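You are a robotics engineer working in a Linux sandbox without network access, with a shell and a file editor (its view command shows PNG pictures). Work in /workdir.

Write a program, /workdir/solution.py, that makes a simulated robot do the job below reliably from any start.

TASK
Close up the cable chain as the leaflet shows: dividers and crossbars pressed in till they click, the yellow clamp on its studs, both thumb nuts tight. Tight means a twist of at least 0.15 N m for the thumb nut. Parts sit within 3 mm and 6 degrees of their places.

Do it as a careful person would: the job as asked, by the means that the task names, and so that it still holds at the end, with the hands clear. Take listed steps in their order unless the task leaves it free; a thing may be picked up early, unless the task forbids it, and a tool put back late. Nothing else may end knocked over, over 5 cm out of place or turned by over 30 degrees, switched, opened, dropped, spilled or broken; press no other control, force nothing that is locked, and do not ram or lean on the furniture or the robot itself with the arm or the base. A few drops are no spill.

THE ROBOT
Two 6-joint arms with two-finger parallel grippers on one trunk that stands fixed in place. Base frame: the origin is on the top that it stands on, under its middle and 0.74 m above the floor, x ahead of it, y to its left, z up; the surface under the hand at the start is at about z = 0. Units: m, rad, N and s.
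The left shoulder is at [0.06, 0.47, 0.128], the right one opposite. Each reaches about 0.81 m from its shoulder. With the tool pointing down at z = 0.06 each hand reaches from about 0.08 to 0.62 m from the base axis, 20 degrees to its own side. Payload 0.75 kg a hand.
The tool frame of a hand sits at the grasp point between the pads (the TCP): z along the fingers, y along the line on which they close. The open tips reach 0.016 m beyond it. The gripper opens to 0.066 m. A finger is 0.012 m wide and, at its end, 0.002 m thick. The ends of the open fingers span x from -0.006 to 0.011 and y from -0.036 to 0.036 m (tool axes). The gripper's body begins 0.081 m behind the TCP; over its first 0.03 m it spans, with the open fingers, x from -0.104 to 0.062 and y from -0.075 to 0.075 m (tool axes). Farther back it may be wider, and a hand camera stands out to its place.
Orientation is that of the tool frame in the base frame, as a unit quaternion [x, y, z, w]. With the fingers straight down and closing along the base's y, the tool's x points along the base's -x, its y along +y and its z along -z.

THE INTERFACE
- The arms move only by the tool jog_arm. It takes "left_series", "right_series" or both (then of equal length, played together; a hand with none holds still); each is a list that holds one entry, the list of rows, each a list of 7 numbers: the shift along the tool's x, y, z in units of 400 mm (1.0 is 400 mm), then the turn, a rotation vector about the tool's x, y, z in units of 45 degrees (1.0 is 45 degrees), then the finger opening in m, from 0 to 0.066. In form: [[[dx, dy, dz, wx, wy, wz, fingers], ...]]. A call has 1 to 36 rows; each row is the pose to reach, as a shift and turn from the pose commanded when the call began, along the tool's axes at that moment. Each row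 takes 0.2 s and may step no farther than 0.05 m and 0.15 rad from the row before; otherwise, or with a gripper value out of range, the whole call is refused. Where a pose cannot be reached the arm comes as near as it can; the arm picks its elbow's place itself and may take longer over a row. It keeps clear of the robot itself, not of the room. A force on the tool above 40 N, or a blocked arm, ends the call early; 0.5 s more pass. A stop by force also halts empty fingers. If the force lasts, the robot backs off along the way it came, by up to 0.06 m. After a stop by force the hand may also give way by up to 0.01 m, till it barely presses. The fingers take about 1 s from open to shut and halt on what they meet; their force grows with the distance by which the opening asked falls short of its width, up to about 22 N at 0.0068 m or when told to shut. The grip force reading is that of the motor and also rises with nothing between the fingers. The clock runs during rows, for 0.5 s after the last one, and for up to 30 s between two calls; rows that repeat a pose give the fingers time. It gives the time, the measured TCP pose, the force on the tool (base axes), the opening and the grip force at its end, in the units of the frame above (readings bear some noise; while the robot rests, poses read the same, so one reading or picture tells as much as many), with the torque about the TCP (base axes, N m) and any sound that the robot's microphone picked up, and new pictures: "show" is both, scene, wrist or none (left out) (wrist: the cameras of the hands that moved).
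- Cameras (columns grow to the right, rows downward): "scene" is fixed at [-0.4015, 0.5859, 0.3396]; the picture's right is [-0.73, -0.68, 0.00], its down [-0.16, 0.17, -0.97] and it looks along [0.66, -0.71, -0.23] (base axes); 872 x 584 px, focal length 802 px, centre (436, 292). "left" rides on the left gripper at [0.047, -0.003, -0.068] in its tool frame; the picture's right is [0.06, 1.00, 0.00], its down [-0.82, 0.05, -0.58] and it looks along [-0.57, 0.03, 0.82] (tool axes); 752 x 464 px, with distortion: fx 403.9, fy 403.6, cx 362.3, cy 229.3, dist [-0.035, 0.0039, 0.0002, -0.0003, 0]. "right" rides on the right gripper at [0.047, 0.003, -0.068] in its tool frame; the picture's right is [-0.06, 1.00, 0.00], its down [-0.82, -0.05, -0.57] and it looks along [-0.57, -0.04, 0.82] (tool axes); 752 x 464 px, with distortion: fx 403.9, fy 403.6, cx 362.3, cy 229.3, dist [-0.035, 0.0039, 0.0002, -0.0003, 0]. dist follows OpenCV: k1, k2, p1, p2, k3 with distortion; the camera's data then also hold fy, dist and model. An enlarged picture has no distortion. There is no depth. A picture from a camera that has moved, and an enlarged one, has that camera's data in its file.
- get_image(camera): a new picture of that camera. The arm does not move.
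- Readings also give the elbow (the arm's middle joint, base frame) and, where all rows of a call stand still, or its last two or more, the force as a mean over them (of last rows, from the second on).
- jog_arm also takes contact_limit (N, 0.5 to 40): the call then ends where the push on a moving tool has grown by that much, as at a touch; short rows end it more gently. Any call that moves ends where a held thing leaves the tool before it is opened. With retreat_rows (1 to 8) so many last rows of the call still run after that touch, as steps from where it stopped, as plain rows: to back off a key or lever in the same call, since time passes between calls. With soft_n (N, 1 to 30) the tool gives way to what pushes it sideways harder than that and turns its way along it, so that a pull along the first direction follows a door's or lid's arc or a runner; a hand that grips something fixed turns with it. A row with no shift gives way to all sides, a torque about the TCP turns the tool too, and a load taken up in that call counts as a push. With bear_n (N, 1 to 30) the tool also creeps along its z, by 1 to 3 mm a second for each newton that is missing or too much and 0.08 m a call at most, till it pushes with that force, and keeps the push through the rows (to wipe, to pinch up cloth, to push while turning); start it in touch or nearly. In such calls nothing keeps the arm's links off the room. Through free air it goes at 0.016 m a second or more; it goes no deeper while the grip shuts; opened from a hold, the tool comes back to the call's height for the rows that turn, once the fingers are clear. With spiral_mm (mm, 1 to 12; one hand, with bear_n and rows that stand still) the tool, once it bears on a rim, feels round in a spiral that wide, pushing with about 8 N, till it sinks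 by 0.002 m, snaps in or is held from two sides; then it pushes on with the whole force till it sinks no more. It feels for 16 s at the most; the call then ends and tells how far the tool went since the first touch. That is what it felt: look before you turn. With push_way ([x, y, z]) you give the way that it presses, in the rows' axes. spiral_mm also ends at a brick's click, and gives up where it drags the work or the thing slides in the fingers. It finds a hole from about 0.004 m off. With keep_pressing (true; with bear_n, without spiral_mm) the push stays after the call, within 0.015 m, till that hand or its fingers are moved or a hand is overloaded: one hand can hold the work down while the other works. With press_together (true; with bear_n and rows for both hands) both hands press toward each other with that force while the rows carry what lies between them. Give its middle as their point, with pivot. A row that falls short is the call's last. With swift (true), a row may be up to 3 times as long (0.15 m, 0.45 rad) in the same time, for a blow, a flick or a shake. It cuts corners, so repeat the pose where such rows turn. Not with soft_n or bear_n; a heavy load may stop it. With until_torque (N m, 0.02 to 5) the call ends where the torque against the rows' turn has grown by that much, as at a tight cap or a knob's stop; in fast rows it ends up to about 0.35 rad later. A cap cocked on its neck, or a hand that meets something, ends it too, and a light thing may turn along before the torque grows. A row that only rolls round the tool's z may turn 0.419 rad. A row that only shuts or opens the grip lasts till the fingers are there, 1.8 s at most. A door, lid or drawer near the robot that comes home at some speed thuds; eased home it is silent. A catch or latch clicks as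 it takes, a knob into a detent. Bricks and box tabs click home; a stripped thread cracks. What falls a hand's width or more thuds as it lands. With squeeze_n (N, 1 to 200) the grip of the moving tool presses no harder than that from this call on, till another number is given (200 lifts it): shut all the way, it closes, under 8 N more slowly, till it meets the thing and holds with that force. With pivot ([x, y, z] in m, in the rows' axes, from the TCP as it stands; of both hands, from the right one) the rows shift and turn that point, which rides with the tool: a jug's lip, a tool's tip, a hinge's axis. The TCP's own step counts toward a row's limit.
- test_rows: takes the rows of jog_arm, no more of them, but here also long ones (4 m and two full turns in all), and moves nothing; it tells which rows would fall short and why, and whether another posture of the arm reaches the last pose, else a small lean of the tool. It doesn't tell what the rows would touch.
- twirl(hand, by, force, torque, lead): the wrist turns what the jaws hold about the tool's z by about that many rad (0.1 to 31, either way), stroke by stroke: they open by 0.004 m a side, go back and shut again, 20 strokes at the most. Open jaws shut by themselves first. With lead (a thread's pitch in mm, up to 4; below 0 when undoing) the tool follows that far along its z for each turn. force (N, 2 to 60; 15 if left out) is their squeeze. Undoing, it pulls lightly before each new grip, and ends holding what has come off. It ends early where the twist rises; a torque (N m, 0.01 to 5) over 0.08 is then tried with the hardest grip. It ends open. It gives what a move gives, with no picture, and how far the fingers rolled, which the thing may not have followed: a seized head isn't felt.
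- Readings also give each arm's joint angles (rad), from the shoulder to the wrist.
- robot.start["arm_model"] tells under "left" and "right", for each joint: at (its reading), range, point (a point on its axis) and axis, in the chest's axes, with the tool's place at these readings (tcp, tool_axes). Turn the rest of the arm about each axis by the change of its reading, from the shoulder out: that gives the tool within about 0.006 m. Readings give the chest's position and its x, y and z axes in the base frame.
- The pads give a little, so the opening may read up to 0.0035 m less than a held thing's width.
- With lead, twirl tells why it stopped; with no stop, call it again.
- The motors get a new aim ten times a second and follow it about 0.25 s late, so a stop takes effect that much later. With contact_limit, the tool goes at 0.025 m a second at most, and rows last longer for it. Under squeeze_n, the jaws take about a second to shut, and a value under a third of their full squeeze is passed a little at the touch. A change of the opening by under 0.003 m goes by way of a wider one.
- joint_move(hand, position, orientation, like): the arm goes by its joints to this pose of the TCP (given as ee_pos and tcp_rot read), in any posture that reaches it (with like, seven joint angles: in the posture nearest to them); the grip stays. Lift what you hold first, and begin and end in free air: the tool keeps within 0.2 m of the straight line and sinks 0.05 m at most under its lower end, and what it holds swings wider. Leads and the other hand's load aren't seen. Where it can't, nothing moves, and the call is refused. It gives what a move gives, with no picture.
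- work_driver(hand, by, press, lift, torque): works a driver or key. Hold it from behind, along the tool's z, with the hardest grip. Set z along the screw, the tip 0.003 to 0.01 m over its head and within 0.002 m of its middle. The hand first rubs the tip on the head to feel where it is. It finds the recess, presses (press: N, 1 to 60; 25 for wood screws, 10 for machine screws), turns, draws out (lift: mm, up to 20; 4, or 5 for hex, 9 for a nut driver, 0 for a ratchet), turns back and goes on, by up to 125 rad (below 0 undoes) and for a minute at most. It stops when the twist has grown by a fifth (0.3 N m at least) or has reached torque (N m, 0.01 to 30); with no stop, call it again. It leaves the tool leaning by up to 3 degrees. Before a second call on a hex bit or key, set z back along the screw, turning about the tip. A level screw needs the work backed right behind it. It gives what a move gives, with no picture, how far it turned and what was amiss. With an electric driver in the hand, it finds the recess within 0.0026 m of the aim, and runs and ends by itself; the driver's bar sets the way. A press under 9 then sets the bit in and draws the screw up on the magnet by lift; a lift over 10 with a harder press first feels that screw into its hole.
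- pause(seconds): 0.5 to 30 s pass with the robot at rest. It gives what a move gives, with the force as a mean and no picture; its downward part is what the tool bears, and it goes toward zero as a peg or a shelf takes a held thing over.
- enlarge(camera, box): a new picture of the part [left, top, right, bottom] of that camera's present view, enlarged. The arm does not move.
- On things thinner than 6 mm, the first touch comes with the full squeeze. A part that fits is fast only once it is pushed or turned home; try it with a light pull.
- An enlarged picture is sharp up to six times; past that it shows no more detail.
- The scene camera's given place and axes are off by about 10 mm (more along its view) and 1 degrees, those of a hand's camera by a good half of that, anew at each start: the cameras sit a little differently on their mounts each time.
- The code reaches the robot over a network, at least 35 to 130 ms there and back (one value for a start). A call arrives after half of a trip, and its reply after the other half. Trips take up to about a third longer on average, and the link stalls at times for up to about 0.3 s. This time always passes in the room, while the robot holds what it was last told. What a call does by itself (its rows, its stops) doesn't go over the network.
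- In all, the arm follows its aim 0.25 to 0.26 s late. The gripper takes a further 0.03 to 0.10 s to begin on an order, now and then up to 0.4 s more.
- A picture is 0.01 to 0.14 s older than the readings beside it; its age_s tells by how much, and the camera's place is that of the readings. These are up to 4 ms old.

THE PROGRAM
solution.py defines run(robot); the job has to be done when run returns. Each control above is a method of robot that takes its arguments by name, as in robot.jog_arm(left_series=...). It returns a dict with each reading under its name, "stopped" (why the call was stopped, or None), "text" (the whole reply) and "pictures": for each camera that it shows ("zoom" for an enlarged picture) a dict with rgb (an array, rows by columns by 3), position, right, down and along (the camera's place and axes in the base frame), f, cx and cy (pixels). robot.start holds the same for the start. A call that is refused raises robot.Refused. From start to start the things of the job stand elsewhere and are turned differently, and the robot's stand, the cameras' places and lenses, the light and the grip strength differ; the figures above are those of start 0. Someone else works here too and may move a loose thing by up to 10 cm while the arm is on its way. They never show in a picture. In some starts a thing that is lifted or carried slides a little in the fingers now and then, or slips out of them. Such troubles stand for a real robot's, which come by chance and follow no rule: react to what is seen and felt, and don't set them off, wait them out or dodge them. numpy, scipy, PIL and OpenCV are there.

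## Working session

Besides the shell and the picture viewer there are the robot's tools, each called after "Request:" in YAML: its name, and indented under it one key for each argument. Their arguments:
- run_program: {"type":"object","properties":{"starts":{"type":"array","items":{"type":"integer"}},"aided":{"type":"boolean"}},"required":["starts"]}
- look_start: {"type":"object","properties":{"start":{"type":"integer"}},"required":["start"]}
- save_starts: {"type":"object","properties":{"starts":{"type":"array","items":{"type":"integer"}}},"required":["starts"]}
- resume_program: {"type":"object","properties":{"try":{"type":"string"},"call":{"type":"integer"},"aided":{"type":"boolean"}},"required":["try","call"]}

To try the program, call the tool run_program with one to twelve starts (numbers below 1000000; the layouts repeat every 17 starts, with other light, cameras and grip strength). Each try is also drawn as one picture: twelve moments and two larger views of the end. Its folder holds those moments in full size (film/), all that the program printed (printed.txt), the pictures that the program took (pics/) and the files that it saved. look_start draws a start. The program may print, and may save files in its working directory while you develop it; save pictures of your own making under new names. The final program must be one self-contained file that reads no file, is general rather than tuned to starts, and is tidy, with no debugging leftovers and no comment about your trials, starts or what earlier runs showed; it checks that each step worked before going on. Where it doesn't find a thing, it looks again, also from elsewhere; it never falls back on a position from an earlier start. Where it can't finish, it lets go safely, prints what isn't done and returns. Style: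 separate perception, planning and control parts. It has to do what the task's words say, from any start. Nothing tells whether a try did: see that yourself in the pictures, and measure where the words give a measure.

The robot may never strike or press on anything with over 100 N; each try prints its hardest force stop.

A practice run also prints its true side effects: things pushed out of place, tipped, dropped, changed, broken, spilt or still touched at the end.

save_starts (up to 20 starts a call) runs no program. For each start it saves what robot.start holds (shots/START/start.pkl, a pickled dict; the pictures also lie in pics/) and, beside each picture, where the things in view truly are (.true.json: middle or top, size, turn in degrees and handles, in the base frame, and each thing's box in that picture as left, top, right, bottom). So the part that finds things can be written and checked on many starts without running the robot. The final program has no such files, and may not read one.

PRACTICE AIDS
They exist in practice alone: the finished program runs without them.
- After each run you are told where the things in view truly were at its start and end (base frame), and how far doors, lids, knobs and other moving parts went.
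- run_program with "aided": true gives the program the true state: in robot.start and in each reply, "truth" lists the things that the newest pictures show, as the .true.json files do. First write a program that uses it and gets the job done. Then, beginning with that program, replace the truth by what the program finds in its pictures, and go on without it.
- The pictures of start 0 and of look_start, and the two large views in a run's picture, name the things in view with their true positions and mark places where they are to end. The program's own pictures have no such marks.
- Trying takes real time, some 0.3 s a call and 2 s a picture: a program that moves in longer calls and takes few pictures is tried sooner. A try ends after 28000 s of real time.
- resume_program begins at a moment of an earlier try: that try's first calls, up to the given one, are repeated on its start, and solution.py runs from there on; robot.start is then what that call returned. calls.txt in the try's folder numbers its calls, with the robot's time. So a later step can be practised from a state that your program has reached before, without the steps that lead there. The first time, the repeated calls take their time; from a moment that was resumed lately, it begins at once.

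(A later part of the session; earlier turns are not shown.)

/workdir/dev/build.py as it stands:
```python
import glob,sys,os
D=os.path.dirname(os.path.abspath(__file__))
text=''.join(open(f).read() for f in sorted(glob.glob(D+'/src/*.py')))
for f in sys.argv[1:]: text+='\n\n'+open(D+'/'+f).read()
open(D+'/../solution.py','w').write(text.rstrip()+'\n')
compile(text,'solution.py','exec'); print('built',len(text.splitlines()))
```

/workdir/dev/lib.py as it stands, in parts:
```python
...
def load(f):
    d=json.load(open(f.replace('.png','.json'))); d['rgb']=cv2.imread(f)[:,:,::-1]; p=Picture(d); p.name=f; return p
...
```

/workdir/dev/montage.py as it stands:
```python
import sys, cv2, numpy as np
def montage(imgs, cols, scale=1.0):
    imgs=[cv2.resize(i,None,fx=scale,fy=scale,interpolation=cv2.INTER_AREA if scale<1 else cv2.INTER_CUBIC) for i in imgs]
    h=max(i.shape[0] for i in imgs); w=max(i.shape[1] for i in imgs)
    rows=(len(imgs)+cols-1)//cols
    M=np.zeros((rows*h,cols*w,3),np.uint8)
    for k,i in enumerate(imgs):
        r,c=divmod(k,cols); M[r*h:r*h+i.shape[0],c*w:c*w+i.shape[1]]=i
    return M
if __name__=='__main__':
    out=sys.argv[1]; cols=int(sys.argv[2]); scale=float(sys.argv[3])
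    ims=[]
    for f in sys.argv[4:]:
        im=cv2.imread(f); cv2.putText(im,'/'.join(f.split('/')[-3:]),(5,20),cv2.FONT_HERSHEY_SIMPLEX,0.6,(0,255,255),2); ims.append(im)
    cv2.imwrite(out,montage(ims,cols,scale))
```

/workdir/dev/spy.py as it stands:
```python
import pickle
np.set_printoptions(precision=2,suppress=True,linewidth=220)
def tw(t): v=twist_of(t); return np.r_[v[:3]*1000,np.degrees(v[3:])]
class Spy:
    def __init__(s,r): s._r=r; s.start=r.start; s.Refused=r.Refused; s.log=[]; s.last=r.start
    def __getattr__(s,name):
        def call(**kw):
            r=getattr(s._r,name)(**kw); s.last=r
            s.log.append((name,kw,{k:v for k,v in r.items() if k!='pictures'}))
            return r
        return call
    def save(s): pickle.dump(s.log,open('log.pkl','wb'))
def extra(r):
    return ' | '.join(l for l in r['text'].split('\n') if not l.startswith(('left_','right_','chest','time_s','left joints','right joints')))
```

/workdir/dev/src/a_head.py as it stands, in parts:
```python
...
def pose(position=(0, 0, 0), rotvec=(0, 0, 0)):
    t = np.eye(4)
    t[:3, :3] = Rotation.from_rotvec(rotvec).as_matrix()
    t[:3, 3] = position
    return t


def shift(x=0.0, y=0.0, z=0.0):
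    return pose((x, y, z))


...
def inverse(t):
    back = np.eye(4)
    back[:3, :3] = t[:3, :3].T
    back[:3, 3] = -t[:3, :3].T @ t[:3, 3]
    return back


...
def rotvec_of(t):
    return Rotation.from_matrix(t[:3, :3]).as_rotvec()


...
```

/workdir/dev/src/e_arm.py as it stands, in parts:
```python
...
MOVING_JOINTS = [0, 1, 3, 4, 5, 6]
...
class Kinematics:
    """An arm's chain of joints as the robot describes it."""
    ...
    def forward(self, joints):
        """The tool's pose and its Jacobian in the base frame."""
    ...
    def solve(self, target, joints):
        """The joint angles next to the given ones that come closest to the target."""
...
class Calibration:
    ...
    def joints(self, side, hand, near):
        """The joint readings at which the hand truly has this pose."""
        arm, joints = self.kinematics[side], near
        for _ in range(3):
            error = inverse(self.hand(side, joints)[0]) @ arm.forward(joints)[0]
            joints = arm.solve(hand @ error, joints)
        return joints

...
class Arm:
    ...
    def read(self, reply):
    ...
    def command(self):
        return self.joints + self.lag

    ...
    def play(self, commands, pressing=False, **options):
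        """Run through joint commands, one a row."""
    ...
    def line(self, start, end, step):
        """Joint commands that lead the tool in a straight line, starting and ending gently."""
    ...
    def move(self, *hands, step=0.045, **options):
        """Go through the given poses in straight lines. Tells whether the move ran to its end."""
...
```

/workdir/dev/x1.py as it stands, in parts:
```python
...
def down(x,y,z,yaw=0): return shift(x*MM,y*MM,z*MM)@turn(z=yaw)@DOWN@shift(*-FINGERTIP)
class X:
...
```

Request:
run_program:
  starts: [1]
  aided: true

```text
start 1: the program ran to its end; ended at 67 s after 27 calls; force stops 0; side effects: duct divider1 is still touched; picture: runs/009_start1/film.png
truly, at the start (base frame, m): hose clamp middle [0.099, -0.282, 0.009], turned -81.0 degrees; hose divider middle [0.205, 0.135, 0.026], turned 0.0 degrees; hose divider middle [0.205, 0.091, 0.026], turned 0.0 degrees; hose divider middle [0.205, 0.047, 0.026], turned 0.0 degrees; hose divider middle [0.205, 0.003, 0.026], turned 0.0 degrees; hose divider middle [0.205, -0.041, 0.026], turned 0.0 degrees; hose divider middle [0.205, -0.085, 0.026], turned 0.0 degrees; crossbar middle [0.139, 0.337, 0.004], turned 14.0 degrees; crossbar middle [0.248, 0.358, 0.012], turned 0.0 degrees; crossbar middle [0.3, 0.352, 0.012], turned 1.0 degrees; crossbar middle [0.467, 0.308, 0.004], turned -27.0 degrees; crossbar middle [0.392, 0.355, 0.012], turned -2.0 degrees; thumb nut middle [0.382, -0.298, 0.008], turned 81.0 degrees; thumb nut middle [0.27, -0.269, 0.008], turned -156.0 degrees; cable chain leaflet middle [0.558, -0.044, 0.133], turned -90.0 degrees
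truly, at the end (base frame, m): hose clamp middle [0.099, -0.282, 0.009], turned -81.0 degrees; hose divider middle [0.277, 0.025, 0.174], turned 0.0 degrees; hose divider middle [0.205, 0.091, 0.026], turned 0.0 degrees; hose divider middle [0.205, 0.047, 0.026], turned 0.0 degrees; hose divider middle [0.205, 0.003, 0.026], turned 0.0 degrees; hose divider middle [0.205, -0.041, 0.026], turned 0.0 degrees; hose divider middle [0.205, -0.085, 0.026], turned 0.0 degrees; crossbar middle [0.139, 0.337, 0.004], turned 14.0 degrees; crossbar middle [0.248, 0.358, 0.012], turned 0.0 degrees; crossbar middle [0.3, 0.352, 0.012], turned 1.0 degrees; crossbar middle [0.467, 0.308, 0.004], turned -27.0 degrees; crossbar middle [0.392, 0.355, 0.012], turned -2.0 degrees; thumb nut middle [0.382, -0.298, 0.008], turned 81.0 degrees; thumb nut middle [0.27, -0.269, 0.008], turned -156.0 degrees; cable chain leaflet middle [0.558, -0.044, 0.133], turned -90.0 degrees
mount right [ 6.54  0.32 -5.13 -0.15  0.37 -0.43] 0.88 323
mount left [ 7.25 -7.35 -3.68  0.16 -0.42  0.7 ] 0.82 308
look left 0.76 1067 miss [ 5.59 -3.8  -0.88  2.59  0.9  -2.92] after [-0.01  0.01  0.    0.    0.    0.  ]
look left 0.82 1260 miss [ 0.35  1.69 -0.01  0.3  -0.    0.11] after [ 0.01  0.04  0.01  0.01 -0.    0.01]
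look left 0.7 405 miss [-2.55  2.94 -0.46 -0.14  0.25 -0.03] after [-0.09 -0.08 -0.24 -0.04  0.1  -0.01]
  fine [ 1.7   1.06  0.94 -0.3  -0.39 -0.79] [-1.5  19.94  3.91 -8.51 -8.2   1.6 ]
  fine [ 0.77 -0.11  0.74 -0.29 -0.36  0.36] [-1.84 22.9   0.42 -4.31 -3.3  -6.99]
  fine [ 0.36  0.93  0.13  0.17 -0.03 -0.22] [-0.95 22.9  -0.09 -2.36 -5.89 -3.14]
  fine [ 0.05 -0.47 -0.17  0.17 -0.03 -0.11] [-2.31 19.74  3.7  -0.52 -9.03 -3.46]
  fine [-0.75 -0.59  0.09 -0.17  0.09  0.01] [-3.26 20.53  2.9  -3.54 -6.93 -3.2 ]
  fine [ 0.31  0.4  -0.14  0.17  0.2   0.12] [ -0.93  18.39   5.31  -5.71 -11.31  -1.93]
look left 0.66 387 miss [ 0.08  0.2  -0.09 -0.    0.11  0.01] after [-0.03  0.03 -0.11  0.02  0.05  0.01]
[ 0.18  1.77  0.53  0.13 -0.53 -0.37]
  fine [-0.13  0.43 -0.08 -0.21 -0.19 -0.02] [-1.68 22.31 -0.85 -3.81 -4.28 -3.48]
  fine [ 0.87 -0.46  0.49  0.24  0.04 -0.04] [ -0.73  18.66   6.57  -2.43 -12.15  -2.67]
  fine [-1.52  0.95 -0.85 -0.1   0.14 -0.24] [-1.74 21.38 -1.01 -5.98 -6.75  2.59]
  fine [ 0.75 -0.84  0.7  -0.1  -0.19  0.09] [-2.13 21.53  1.66 -3.25 -6.61 -0.86]
  fine [-0.27  0.17 -1.42  0.36  0.15  0.09] [ -2.72  15.51   4.91  -2.98 -10.68  -3.15]
  fine [ 0.68 -0.25  1.47 -0.45 -0.08 -0.14] [-0.24 21.46  1.93 -5.29 -5.9   3.03]
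look left 0.56 196 miss [-0.21 -0.49 -0.1   0.01  0.22 -0.13] after [-0.01 -0.11 -0.29 -0.    0.2  -0.06]
grip 0.0029 27.2 [-148.2   110.18   21.8 ] 
up 0.0029 [ 0.5  0.1 -5.7] [-154.45  110.64   89.73] 
[ 0.8  -0.01  2.12  0.96  0.65 -1.45]
```

```bash
cd /workdir; ls runs/009_start1/pics/*.png | tail -7 | tr '\n' ' '; python3 dev/montage.py pics/m1.png 3 0.8 $(ls runs/009_start1/pics/*.png | tail -9)
```

```text
runs/009_start1/pics/028_left.png runs/009_start1/pics/029_left.png runs/009_start1/pics/031_zoom.png runs/009_start1/pics/032_left.png runs/009_start1/pics/035_right.png runs/009_start1/pics/035_scene.png runs/009_start1/pics/036_zoom.png 
```

View /workdir/pics/m1.png

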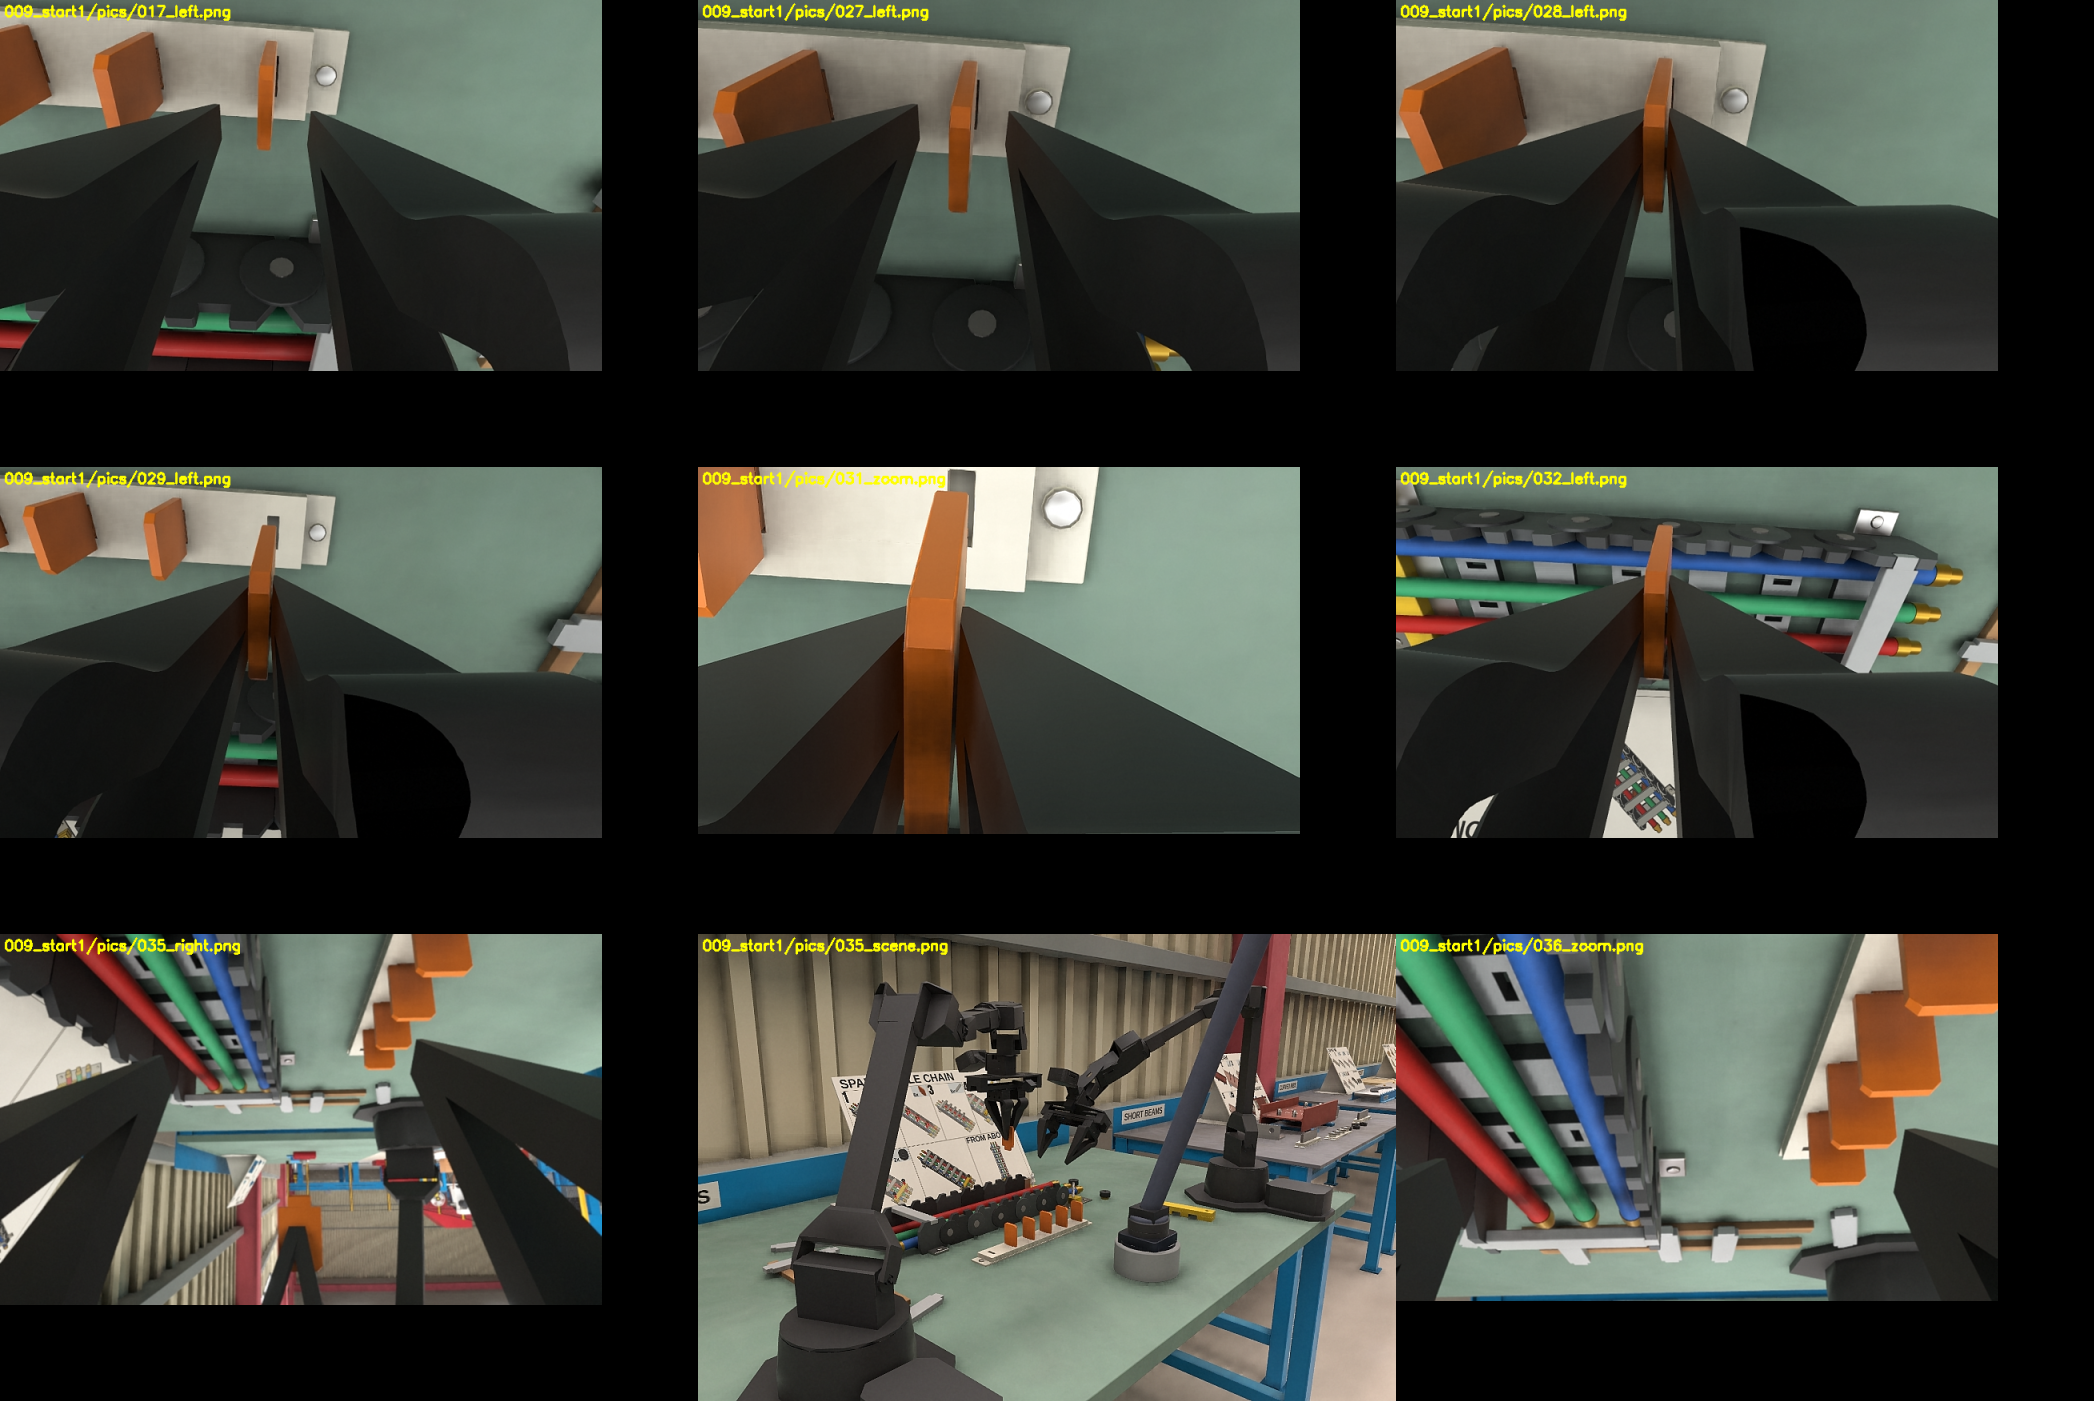

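```bash
cd /workdir; python3 - <<'E'
import cv2
im=cv2.imread('runs/009_start1/pics/035_right.png')[290:440,310:440]
cv2.imwrite('pics/m1.png',cv2.resize(im,None,fx=4,fy=4,interpolation=cv2.INTER_CUBIC))
E
cat > dev/e2.py <<'E'
def run(robot):
    robot=Spy(robot)
    try: go(robot)
    finally: robot.save()
def go(robot):
    x=X(robot,shift(0.355,0.025,0)); L,R=x.arms['left'],x.arms['right']; S=lambda: x.cal.station
    R.move(down(330,-420,200,0))
    L.move(S()@down(0,30,150,-90))
    goal=L.command.copy(); J=L.kinematics.forward(goal)[1]
    def stats(name,shares,n=8,ru=L.RUN_UP):
        Q=[]
        for k in range(n):
            g=goal+np.random.randn(6)*0.0007
            L.play([g+s*ru for s in shares],pressing=True); Q.append(L.lag.copy())
        Q=np.array(Q); print(name,'lag',Q.mean(0)*1000,'sd',Q.std(0)*1000,'xyz sd',(Q@J.T).std(0)[:3]*1000)
    stats('fast',(0.5,1,1,.7,.4,.2,.08,0,0))
    stats('step',(1,1,1,0,0,0))
    stats('slow',(1,1,*np.linspace(.6,0,20),0,0))
    stats('slow big',(1,2,2,*np.linspace(1.5,0,28),0,0))
    stats('linear',(1,2,2,1.5,1,.5,0,0,0))
    stats('slow hold',(1,1,*np.linspace(.6,0,12),*[0]*20))
    stats('ring',(1,1,-.8,-.8,.65,.65,-.5,-.5,.4,.4,-.3,-.3,.2,.2,-.1,-.1,0,0))
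    stats('ring fast',(*[(-1)**k*1.2*(1-k/24) for k in range(24)],0,0))
    L.play([goal+s*L.RUN_UP for s in (1,1,*np.linspace(.6,0,20),0,0)],pressing=True); q0=L.joints.copy()
    for k in range(14):
        L.play([L.command-np.sign(L.RUN_UP)*0.001]*2,pressing=True); print('creep',(L.joints-q0)*1000,L.lag*1000)
E
cd dev; python3 build.py spy.py x1.py e2.py
```

```text
built 779
```

View /workdir/pics/m1.png

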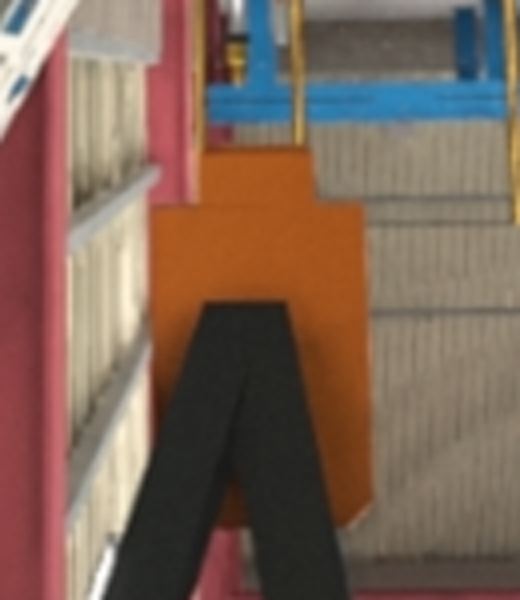

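Request:
run_program:
  starts: [1]
  aided: true

```text
start 1: the program crashed; ended at 221 s after 51 calls; force stops 0; side effects: none; picture: runs/010_start1/film.png
truly, at the start (base frame, m): hose clamp middle [0.099, -0.282, 0.009], turned -81.0 degrees; hose divider middle [0.205, 0.135, 0.026], turned 0.0 degrees; hose divider middle [0.205, 0.091, 0.026], turned 0.0 degrees; hose divider middle [0.205, 0.047, 0.026], turned 0.0 degrees; hose divider middle [0.205, 0.003, 0.026], turned 0.0 degrees; hose divider middle [0.205, -0.041, 0.026], turned 0.0 degrees; hose divider middle [0.205, -0.085, 0.026], turned 0.0 degrees; crossbar middle [0.139, 0.337, 0.004], turned 14.0 degrees; crossbar middle [0.248, 0.358, 0.012], turned 0.0 degrees; crossbar middle [0.3, 0.352, 0.012], turned 1.0 degrees; crossbar middle [0.467, 0.308, 0.004], turned -27.0 degrees; crossbar middle [0.392, 0.355, 0.012], turned -2.0 degrees; thumb nut middle [0.382, -0.298, 0.008], turned 81.0 degrees; thumb nut middle [0.27, -0.269, 0.008], turned -156.0 degrees; cable chain leaflet middle [0.558, -0.044, 0.133], turned -90.0 degrees
truly, at the end (base frame, m): hose clamp middle [0.099, -0.282, 0.009], turned -81.0 degrees; hose divider middle [0.205, 0.135, 0.026], turned 0.0 degrees; hose divider middle [0.205, 0.091, 0.026], turned 0.0 degrees; hose divider middle [0.205, 0.047, 0.026], turned 0.0 degrees; hose divider middle [0.205, 0.003, 0.026], turned 0.0 degrees; hose divider middle [0.205, -0.041, 0.026], turned 0.0 degrees; hose divider middle [0.205, -0.085, 0.026], turned 0.0 degrees; crossbar middle [0.139, 0.337, 0.004], turned 14.0 degrees; crossbar middle [0.248, 0.358, 0.012], turned 0.0 degrees; crossbar middle [0.3, 0.352, 0.012], turned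 1.0 degrees; crossbar middle [0.467, 0.308, 0.004], turned -27.0 degrees; crossbar middle [0.392, 0.355, 0.012], turned -2.0 degrees; thumb nut middle [0.382, -0.298, 0.008], turned 81.0 degrees; thumb nut middle [0.27, -0.269, 0.008], turned -156.0 degrees; cable chain leaflet middle [0.558, -0.044, 0.133], turned -90.0 degrees
fast lag [ 0.51 17.65 -8.56 -7.34 -4.55 -2.83] sd [1.2  1.73 4.21 1.56 3.76 2.41] xyz sd [0.55 0.36 0.93]
step lag [ 0.22 13.2   0.02 -7.05 -7.54 -1.17] sd [1.73 2.79 4.6  2.35 2.75 2.43] xyz sd [0.3  0.76 0.8 ]
slow lag [  0.39  17.62 -12.66  -6.09  -1.49  -1.33] sd [0.75 1.72 3.1  2.5  1.6  2.28] xyz sd [0.43 0.68 1.11]
slow big lag [ 0.32 18.21 -7.53 -5.62 -3.84 -2.77] sd [1.22 2.15 4.15 2.42 2.98 3.12] xyz sd [0.48 0.39 0.64]
linear lag [ 0.07 17.96 -8.8  -6.44 -3.96 -1.73] sd [1.56 3.66 6.43 1.45 4.09 2.46] xyz sd [0.63 0.8  0.67]
slow hold lag [  0.86  16.13 -11.99  -5.13  -2.32  -1.73] sd [0.68 1.49 3.48 2.01 3.17 1.84] xyz sd [0.51 0.36 0.67]
Traceback (most recent call last):
  File "solution.py", line 756, in run
    try: go(robot)
         ~~^^^^^^^
  File "solution.py", line 775, in go
    stats('ring',(1,1,-.8,-.8,.65,.65,-.5,-.5,.4,.4,-.3,-.3,.2,.2,-.1,-.1,0,0))
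    ~~~~~^^^^^^^^^^^^^^^^^^^^^^^^^^^^^^^^^^^^^^^^^^^^^^^^^^^^^^^^^^^^^^^^^^^^^^
  File "solution.py", line 767, in stats
    L.play([g+s*ru for s in shares],pressing=True); Q.append(L.lag.copy())
    ~~~~~~^^^^^^^^^^^^^^^^^^^^^^^^^^^^^^^^^^^^^^^^
  File "solution.py", line 635, in play
    self.read(self.robot.jog_arm(**{self.side + '_series': [rows]}, **options))
              ~~~~~~~~~~~~~~~~~~^^^^^^^^^^^^^^^^^^^^^^^^^^^^^^^^^^^^^^^^^^^^^^
  File "solution.py", line 701, in call
    r=getattr(s._r,name)(**kw); s.last=r
Refused: row 3 steps farther than a row can; nothing moved
```

```bash
cd /workdir/dev; cat > t6.py <<'E'
from lib import *
import sys
L=pickle.load(open(sys.argv[1]+'/log.pkl','rb'))
st=pickle.load(open('../shots/1/start.pkl','rb'))
K=Kinematics(st['arm_model']['left'],st['chest position'])
rd=lambda r:pose(r['left_ee_pos'],Rotation.from_quat(r['left_tcp_rot']).as_rotvec())
cmd=rd(st)
for k,(n,kw,r) in enumerate(L):
    if 'left_series' not in kw: continue
    row=np.array(kw['left_series'][0][-1]); cmd=cmd@pose(row[:3]*.4,row[3:6]*np.pi/4)
    q=K.solve(rd(r),np.array(r['left_joint angles'])[MOVING_JOINTS]); c=K.solve(cmd,q); J=K.forward(q)[1]
    if k==2: c0=c.copy()
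    if 2<=k<36: print(k,len(kw['left_series'][0]),round(r['time_s']-L[k-1][2]['time_s'],1),'c',((c-c0)*1000).round(1),'q',((q-c0)*1000).round(1),'tau',(J.T@np.r_[r['left_wrist_force'],r['left_moment']]).round(1))
E
python3 t6.py ../runs/010_start1
```

```text
2 9 2.5 c [0. 0. 0. 0. 0. 0.] q [  0.6 -16.3   6.8   7.9  -5.1   2.9] tau [ 0.2 -1.6 -1.8  0.1 -0.7 -0. ]
3 9 2.4 c [-0.  -0.2  0.3 -0.2  1.5  0.5] q [ -1.7 -15.8   0.3   9.5  -1.3   4.9] tau [ 0.2 -2.1 -1.8  0.1 -0.4  0. ]
4 9 2.4 c [-1.3 -0.8 -0.1 -0.9  1.  -1.9] q [ -2.  -20.5   9.6   9.2  -7.9  -3.9] tau [ 0.3 -2.  -2.1  0.2 -0.7  0. ]
5 9 2.4 c [-0.9  1.1  0.6  0.6  1.  -1.2] q [ -1.8 -15.9  -0.2   5.9   1.9   0.4] tau [-0.5 -1.2 -0.7 -0.1  0.1 -0. ]
6 9 2.4 c [-0.8 -0.4  0.3  0.  -0.1 -0.5] q [ -1.8 -16.8  -0.3   9.9   2.3   2.1] tau [ 0.2 -1.  -1.1  0.2 -0.3  0. ]
7 9 2.4 c [-1.1  0.8  0.3 -0.6  0.5  1.5] q [ -3.1 -14.   -4.1   9.9   3.2   3.6] tau [ 0.4 -1.8 -1.9  0.3 -0.8 -0. ]
8 9 2.4 c [-1.5 -1.5 -0.8 -0.8  0.2 -0.7] q [ -1.  -15.   -0.8   7.9   1.2   5.6] tau [ 0.4 -1.9 -2.   0.3 -0.7  0. ]
9 9 2.4 c [-0.  -0.3  0.8 -0.3  2.2  0. ] q [  1.7 -15.2   2.2   8.2   0.4   5.4] tau [ 0.2 -2.2 -2.1  0.2 -0.7 -0. ]
10 6 1.9 c [-1.3  0.2 -0.1 -0.5  0.2  0.1] q [ -3.5 -14.9  -5.7   9.5   3.7   0.4] tau [ 0.3 -1.8 -1.9  0.2 -0.6  0. ]
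11 6 1.8 c [-1.1 -0.5  0.  -0.9  1.   0.6] q [ -2.8 -14.6  -2.1   9.9   1.8  -0.4] tau [-0.2 -1.7 -1.6  0.  -0.4  0. ]
12 6 1.7 c [-2.7 -0.5 -0.6 -0.8  1.6 -1.4] q [  0.2  -9.5 -12.2   3.6   5.8   2.4] tau [ 0.1 -1.  -0.1  0.1  0.5  0. ]
13 6 1.8 c [-0.4 -0.5 -0.4  0.1 -0.2  0.2] q [ -1.   -9.7 -14.9   9.2   5.7   5.7] tau [ 0.1 -2.4 -1.9  0.2 -0.4  0. ]
14 6 1.9 c [-1.7  0.   0.1 -0.8 -0.4 -0.5] q [ -0.7 -10.7  -4.5   5.9   0.9   1.6] tau [ 0.  -1.6 -1.7  0.1 -0.7 -0. ]
15 6 1.8 c [-2.3 -0.2 -0.3 -0.4  0.8 -1.2] q [ -3.4 -13.9  -3.6  11.2  -1.6   0.5] tau [ 0.1 -2.  -1.7  0.1 -0.4  0. ]
16 6 1.7 c [-1.  -1.5 -0.1 -0.4  1.6 -1.8] q [ -2.5 -15.5  -2.7   9.2  -0.7  -4.3] tau [ 0.1 -1.6 -1.3  0.1 -0.2  0. ]
17 6 1.9 c [-1.6 -0.6  0.7 -0.6  1.6 -1.5] q [  0.4  -7.6 -11.4   5.6   2.8  -1.6] tau [ 0.2 -1.3 -0.5  0.1  0.3  0. ]
18 24 5.4 c [-0.8  0.9  0.5  0.5 -0.  -0.2] q [ -0.6 -12.3   2.9   3.9  -4.5   2.9] tau [ 0.  -0.8 -0.  -0.   0.3 -0. ]
19 24 5.4 c [-0.2 -0.7 -0.3 -0.3  1.3  0.4] q [ -1.3 -16.1  10.8   7.2  -1.    2.4] tau [ 0.3 -0.5  0.1  0.1  0.5  0. ]
20 24 5.4 c [-0.5 -0.1 -0.2 -1.1 -0.8 -1. ] q [  0.3 -14.5   1.7   5.6  -3.4   3.9] tau [ 0.1 -1.5 -1.8  0.2 -0.7  0. ]
21 24 5.4 c [-0.2  0.4 -0.  -0.1  0.3  1.1] q [  0.3 -15.6   4.9   9.5  -6.2   4.1] tau [-0.3 -1.9 -1.9 -0.  -0.7  0. ]
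22 24 5.4 c [-0.   0.8  0.4  0.5  1.8 -1.1] q [ -1.2 -15.7   8.4  10.5  -3.7  -3.1] tau [-0.4 -1.5 -1.3 -0.1 -0.2  0. ]
23 24 5.4 c [ 0.1  0.4 -0.1 -0.1  1.3 -0.9] q [ -1.1 -18.7   7.1  11.5  -5.6  -0.1] tau [ 0.2 -2.  -1.9  0.1 -0.6  0. ]
24 24 5.4 c [ 0.  -0.3  0.3 -1.7  0.6 -0.6] q [ -0.5 -15.9   7.5   4.3  -3.5  -2.6] tau [-0.  -1.2 -1.2  0.1 -0.4 -0. ]
25 24 5.4 c [-0.4 -0.3  0.7 -0.6  0.6 -1. ] q [ -0.4 -18.1   2.8   5.3  -2.9   0.4] tau [-0.1 -2.  -1.4 -0.  -0.1 -0. ]
26 33 7.2 c [-1.9 -0.3  0.9  0.5 -0.1 -0.8] q [ -0.5 -14.7  -1.    5.6  -0.5   0.3] tau [ 0.6 -1.8 -1.6  0.3 -0.4  0. ]
27 33 7.2 c [-0.6 -0.3  0.3 -0.2  0.6 -0.9] q [ -0.1 -15.2  -4.6   3.3   1.8   6.3] tau [-0.  -1.6 -1.   0.1 -0.1 -0. ]
28 33 7.2 c [-1.6 -0.6 -1.  -0.5  0.2 -1.8] q [ -3.  -18.    2.7   8.9  -5.5   0.8] tau [ 0.1 -0.8  0.2  0.1  0.6  0. ]
29 33 7.3 c [-1.1  0.7  0.5 -0.5  0.3 -0.3] q [ -3.8 -17.2   6.4   9.9  -4.   -2.8] tau [ 0.5 -1.8 -1.6  0.2 -0.5  0. ]
30 33 7.2 c [-1.9 -0.8  0.  -0.1  1.3  0.2] q [ -1.2 -20.5   2.9   7.2  -0.9   2.6] tau [-0.2 -1.6 -1.5 -0.  -0.4  0. ]
31 33 7.2 c [-1.1 -1.1  0.8 -1.6  1.1 -0.5] q [ -1.3 -19.2   1.6   6.9  -3.    5.3] tau [ 0.1 -1.9 -1.7  0.1 -0.4  0. ]
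32 33 7.2 c [-0.9 -0.3 -0.3  0.4  0.5 -0.3] q [ -0.7 -18.    3.6   9.2  -4.5   5.9] tau [ 0.3 -1.4 -1.   0.2 -0.1  0. ]
33 33 7.2 c [-0.5 -0.2 -0.8 -0.4  1.2 -0.4] q [ -1.1 -13.   -7.2   3.6   4.3  -0.3] tau [ 0.5 -1.3 -0.7  0.2  0.  -0. ]
34 9 2.4 c [-1.   0.3 -1.5  0.3 -0.1 -0.1] q [ -4.5 -19.3   2.3  11.5  -0.1  -3.4] tau [-0.  -1.8 -1.4  0.1 -0.2  0. ]
35 9 2.4 c [-1.1  0.1 -0.3  0.6  1.   0.6] q [  0.8 -18.8   5.9   8.2   0.2   4.6] tau [-0.1 -1.5 -1.7  0.  -0.7  0. ]
```

```bash
cd /workdir/dev; cat > e2.py <<'E'
def run(robot):
    robot=Spy(robot)
    try: go(robot)
    finally: robot.save()
def go(robot):
    x=X(robot,shift(0.355,0.025,0)); L,R=x.arms['left'],x.arms['right']; S=lambda: x.cal.station
    R.move(down(330,-420,200,0))
    L.move(S()@down(0,30,80,-90))
    goal=L.command.copy(); T0=L.kinematics.forward(goal)[0]; J=L.kinematics.forward(goal)[1]
    P=lambda: (np.array(L.reply['left_ee_pos'])-T0[:3,3])*1000
    Qr=lambda: ((np.array(L.reply['left_joint angles'])[MOVING_JOINTS]-goal)*1000).round(0)
    def stats(name,shares,n=6,ru=L.RUN_UP,pause=False):
        Q=[]
        for k in range(n):
            L.play([goal+s*ru for s in shares],pressing=True); Q.append(P()); s=f'{P()} {Qr()}'
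            if pause:
                for _ in range(2): L.read(robot.pause(seconds=1)); s+=f' {P()}'
            print('  ',s)
        print(name,'sd',np.std(Q,0))
    stats('fast',(0.5,1,1,.7,.4,.2,.08,0,0),pause=True)
    stats('ring fast',(*[(-1)**k*.5*(1-k/24) for k in range(24)],0,0),n=5)
    L.play([goal+s*L.RUN_UP for s in (.5,1,1,*np.linspace(.6,0,20),0,0)],pressing=True)
    for k in range(16):
        d=np.linalg.solve(J,[0.0004 if k<8 else -0.0004,0,0,0,0,0])
        L.play([L.command+d]*2,pressing=True); print('creep x',P(),Qr())
E
python3 build.py spy.py x1.py e2.py
```

```text
built 778
```

Request:
run_program:
  starts: [1]
  aided: true

```text
start 1: the program ran to its end; ended at 92 s after 42 calls; force stops 0; side effects: none; picture: runs/011_start1/film.png
truly, at the start (base frame, m): hose clamp middle [0.099, -0.282, 0.009], turned -81.0 degrees; hose divider middle [0.205, 0.135, 0.026], turned 0.0 degrees; hose divider middle [0.205, 0.091, 0.026], turned 0.0 degrees; hose divider middle [0.205, 0.047, 0.026], turned 0.0 degrees; hose divider middle [0.205, 0.003, 0.026], turned 0.0 degrees; hose divider middle [0.205, -0.041, 0.026], turned 0.0 degrees; hose divider middle [0.205, -0.085, 0.026], turned 0.0 degrees; crossbar middle [0.139, 0.337, 0.004], turned 14.0 degrees; crossbar middle [0.248, 0.358, 0.012], turned 0.0 degrees; crossbar middle [0.3, 0.352, 0.012], turned 1.0 degrees; crossbar middle [0.467, 0.308, 0.004], turned -27.0 degrees; crossbar middle [0.392, 0.355, 0.012], turned -2.0 degrees; thumb nut middle [0.382, -0.298, 0.008], turned 81.0 degrees; thumb nut middle [0.27, -0.269, 0.008], turned -156.0 degrees; cable chain leaflet middle [0.558, -0.044, 0.133], turned -90.0 degrees
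truly, at the end (base frame, m): hose clamp middle [0.099, -0.282, 0.009], turned -81.0 degrees; hose divider middle [0.205, 0.135, 0.026], turned 0.0 degrees; hose divider middle [0.205, 0.091, 0.026], turned 0.0 degrees; hose divider middle [0.205, 0.047, 0.026], turned 0.0 degrees; hose divider middle [0.205, 0.003, 0.026], turned 0.0 degrees; hose divider middle [0.205, -0.041, 0.026], turned 0.0 degrees; hose divider middle [0.205, -0.085, 0.026], turned 0.0 degrees; crossbar middle [0.139, 0.337, 0.004], turned 14.0 degrees; crossbar middle [0.248, 0.358, 0.012], turned 0.0 degrees; crossbar middle [0.3, 0.352, 0.012], turned 1.0 degrees; crossbar middle [0.467, 0.308, 0.004], turned -27.0 degrees; crossbar middle [0.392, 0.355, 0.012], turned -2.0 degrees; thumb nut middle [0.382, -0.298, 0.008], turned 81.0 degrees; thumb nut middle [0.27, -0.269, 0.008], turned -156.0 degrees; cable chain leaflet middle [0.558, -0.044, 0.133], turned -90.0 degrees
   [-3.12  1.52  6.5 ] [ -1. -18.  10.   6.   5.   0.] [-3.12  1.82  6.  ] [-3.12  2.02  5.7 ]
   [-2.12  0.22  8.4 ] [ -1. -19.   5.   5.   5.   1.] [-2.22  1.22  7.5 ] [-2.32  1.52  7.  ]
   [-2.62 -0.98 10.1 ] [  1. -19.   1.   6.   5.   1.] [-2.62 -0.58  9.5 ] [-2.42 -0.38  8.7 ]
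   [-2.32 -0.98 11.1 ] [  3. -19.  -4.   3.  10.   7.] [-2.32 -0.78 10.7 ] [-2.42 -0.58 10.2 ]
   [-3.22 -1.18 10.1 ] [  1. -18.  -2.  10.  10.  -2.] [-3.32 -0.88  9.6 ] [-3.32 -0.58  8.9 ]
   [-2.22 -2.08 12.  ] [  3. -19.  -8.   6.   8.   1.] [-2.02 -1.58 11.6 ] [-2.02 -1.28 11.1 ]
fast sd [0.43 1.15 1.8 ]
   [-2.22 -2.08  7.5 ] [  4. -11.  -8.   3.  10.   1.]
   [-3.52 -1.08  5.1 ] [ 4. -7. -4.  3. 10.  1.]
   [-1.82 -1.88  7.  ] [  3.  -7. -11.   3.  11.   1.]
   [-2.12 -0.98  6.7 ] [  3.  -7. -11.   3.  15.   1.]
   [-2.22 -0.58  4.8 ] [ 3. -7. -4.  5. 10.  0.]
ring fast sd [0.59 0.57 1.07]
creep x [-2.62 -2.98 11.4 ] [  4. -14. -13.   6.  13.   5.]
creep x [-2.22 -2.58 11.1 ] [  3. -14. -13.   6.  13.   5.]
creep x [-2.12 -2.58 11.1 ] [  3. -14. -13.   6.  13.   5.]
creep x [-1.62 -2.38 10.9 ] [  1. -14. -13.   6.  11.   5.]
creep x [-1.52 -2.28 10.7 ] [  1. -14. -11.   6.  11.   5.]
creep x [-1.52 -2.18 10.5 ] [  1. -14. -11.   6.  11.   5.]
creep x [-1.02 -1.78 10.2 ] [ -1. -12. -11.   6.  11.   3.]
creep x [-0.82 -1.78 10.1 ] [ -1. -12. -13.   6.  11.   3.]
creep x [-0.72 -1.88 10.1 ] [ -1. -12. -13.   6.  11.   3.]
creep x [-0.62 -1.78 10.  ] [ -1. -12. -13.   6.  11.   3.]
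creep x [-0.62 -1.78  9.8 ] [ -1. -12. -13.   6.  11.   3.]
creep x [-0.62 -1.78  9.7 ] [ -1. -12. -13.   6.  11.   3.]
creep x [-0.72 -1.88  9.7 ] [ -1. -12. -13.   6.  11.   3.]
creep x [-0.92 -1.98  9.4 ] [  1. -11. -11.   6.  10.   0.]
creep x [-0.92 -2.08  9.3 ] [  1. -11. -11.   6.  10.   0.]
creep x [-1.02 -2.28  9.  ] [  1. -11. -11.   6.  10.   0.]
```

```bash
cd /workdir/dev; cat > e2.py <<'E'
def run(robot):
    robot=Spy(robot)
    try: go(robot)
    finally: robot.save()
def go(robot):
    x=X(robot,shift(0.355,0.025,0)); L,R=x.arms['left'],x.arms['right']; S=lambda: x.cal.station
    R.move(down(330,-420,200,0))
    L.move(S()@down(0,30,120,-90))
    goal=L.command.copy(); A=np.array([.014,.04,.04,.03,.025,.03])
    for s in [*np.linspace(0,1,9),*np.linspace(1,-1,17)[1:],*np.linspace(-1,1,17)[1:],*np.linspace(1,0,9)[1:]]:
        L.play([goal+s*A]*2,pressing=True)
    for s in (0,.15,.3,-.3,-.6,0):
        L.play([goal+s*A]*2,pressing=True)
        for k in range(4): L.read(robot.pause(seconds=3))
E
python3 build.py spy.py x1.py e2.py
cat > plot.py <<'E'
import cv2, numpy as np
def plot(series,w=560,h=260,title=''):
    im=np.full((h,w,3),255,np.uint8); X=np.concatenate([s[0] for s in series]); Y=np.concatenate([s[1] for s in series])
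    x0,x1,y0,y1=X.min(),X.max(),Y.min(),Y.max(); f=lambda x,y:np.c_[35+(x-x0)/(x1-x0+1e-9)*(w-45),h-15-(y-y0)/(y1-y0+1e-9)*(h-35)].astype(np.int32)
    st=10**np.floor(np.log10((y1-y0+1e-9)/3)); st*= 1 if (y1-y0)/st<9 else 2 if (y1-y0)/st<16 else 5
    for v in np.arange(np.ceil(y0/st)*st,y1,st):
        p=f(np.array([x0,x1]),np.array([v,v])); cv2.line(im,tuple(map(int,p[0])),tuple(map(int,p[1])),(215,215,215) if abs(v)>1e-9 else (120,120,120)); cv2.putText(im,'%g'%round(v,3),(0,int(p[0,1])+4),0,.35,(0,0,0))
    for k,(x,y) in enumerate(series):
        c=[(200,0,0),(0,0,220),(0,150,0),(0,150,220)][k%4]; p=f(np.asarray(x),np.asarray(y)); cv2.polylines(im,[p],False,c,1,cv2.LINE_AA)
        for q in p: cv2.circle(im,tuple(map(int,q)),1,c,-1)
    cv2.putText(im,'%s  x:%.3g..%.3g'%(title,x0,x1),(40,12),0,.45,(0,0,0)); return im
E
cat > t6.py <<'E'
from lib import *
from plot import plot
L=pickle.load(open(sys.argv[1]+'/log.pkl','rb'))
st=pickle.load(open('../shots/1/start.pkl','rb'))
K=Kinematics(st['arm_model']['left'],st['chest position'])
rd=lambda r:pose(r['left_ee_pos'],Rotation.from_quat(r['left_tcp_rot']).as_rotvec())
def joints(r):
    q=np.array(r['left_joint angles'])[MOVING_JOINTS]; T,J=K.forward(q); R=rd(r); e=np.r_[R[:3,3]-T[:3,3],rotvec_of(R@inverse(T))]
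    W=np.diag(1/np.array([1e-4]*3+[6e-4]*3)**2); return q+np.linalg.solve(J.T@W@J+np.eye(6)/6e-4**2,J.T@W@e)
cmd=rd(st); C=[];Q=[];T=[];U=[]
for k,(n,kw,r) in enumerate(L):
    if 'left_series' in kw:
        row=np.array(kw['left_series'][0][-1]); cmd=cmd@pose(row[:3]*.4,row[3:6]*np.pi/4)
    q=joints(r); c=K.solve(cmd,q)
    if k>=2: C.append(c); Q.append(q); T.append(r['time_s']); U.append(K.forward(q)[1].T@np.r_[r['left_wrist_force'],r['left_moment']])
C,Q,T,U=map(np.array,(C,Q,T,U))
cv2.imwrite('../pics/m1.png',montage([plot([(T,(C-C[0])[:,j]*1000),(T,(Q-C[0])[:,j]*1000),(T,(C-Q)[:,j]*1000),(T,U[:,j]*10)],title='j%d'%j) for j in range(6)],2))
E
```

```text
built 767
```

Request:
run_program:
  starts: [1]
  aided: true

```text
start 1: the program ran to its end; ended at 150 s after 81 calls; force stops 0; side effects: none; picture: runs/012_start1/film.png
truly, at the start (base frame, m): hose clamp middle [0.099, -0.282, 0.009], turned -81.0 degrees; hose divider middle [0.205, 0.135, 0.026], turned 0.0 degrees; hose divider middle [0.205, 0.091, 0.026], turned 0.0 degrees; hose divider middle [0.205, 0.047, 0.026], turned 0.0 degrees; hose divider middle [0.205, 0.003, 0.026], turned 0.0 degrees; hose divider middle [0.205, -0.041, 0.026], turned 0.0 degrees; hose divider middle [0.205, -0.085, 0.026], turned 0.0 degrees; crossbar middle [0.139, 0.337, 0.004], turned 14.0 degrees; crossbar middle [0.248, 0.358, 0.012], turned 0.0 degrees; crossbar middle [0.3, 0.352, 0.012], turned 1.0 degrees; crossbar middle [0.467, 0.308, 0.004], turned -27.0 degrees; crossbar middle [0.392, 0.355, 0.012], turned -2.0 degrees; thumb nut middle [0.382, -0.298, 0.008], turned 81.0 degrees; thumb nut middle [0.27, -0.269, 0.008], turned -156.0 degrees; cable chain leaflet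 middle [0.558, -0.044, 0.133], turned -90.0 degrees
truly, at the end (base frame, m): hose clamp middle [0.099, -0.282, 0.009], turned -81.0 degrees; hose divider middle [0.205, 0.135, 0.026], turned 0.0 degrees; hose divider middle [0.205, 0.091, 0.026], turned 0.0 degrees; hose divider middle [0.205, 0.047, 0.026], turned 0.0 degrees; hose divider middle [0.205, 0.003, 0.026], turned 0.0 degrees; hose divider middle [0.205, -0.041, 0.026], turned 0.0 degrees; hose divider middle [0.205, -0.085, 0.026], turned 0.0 degrees; crossbar middle [0.139, 0.337, 0.004], turned 14.0 degrees; crossbar middle [0.248, 0.358, 0.012], turned 0.0 degrees; crossbar middle [0.3, 0.352, 0.012], turned 1.0 degrees; crossbar middle [0.467, 0.308, 0.004], turned -27.0 degrees; crossbar middle [0.392, 0.355, 0.012], turned -2.0 degrees; thumb nut middle [0.382, -0.298, 0.008], turned 81.0 degrees; thumb nut middle [0.27, -0.269, 0.008], turned -156.0 degrees; cable chain leaflet middle [0.558, -0.044, 0.133], turned -90.0 degrees
```

```bash
cd /workdir/dev; python3 t6.py ../runs/012_start1
```

```text
(no output)
```

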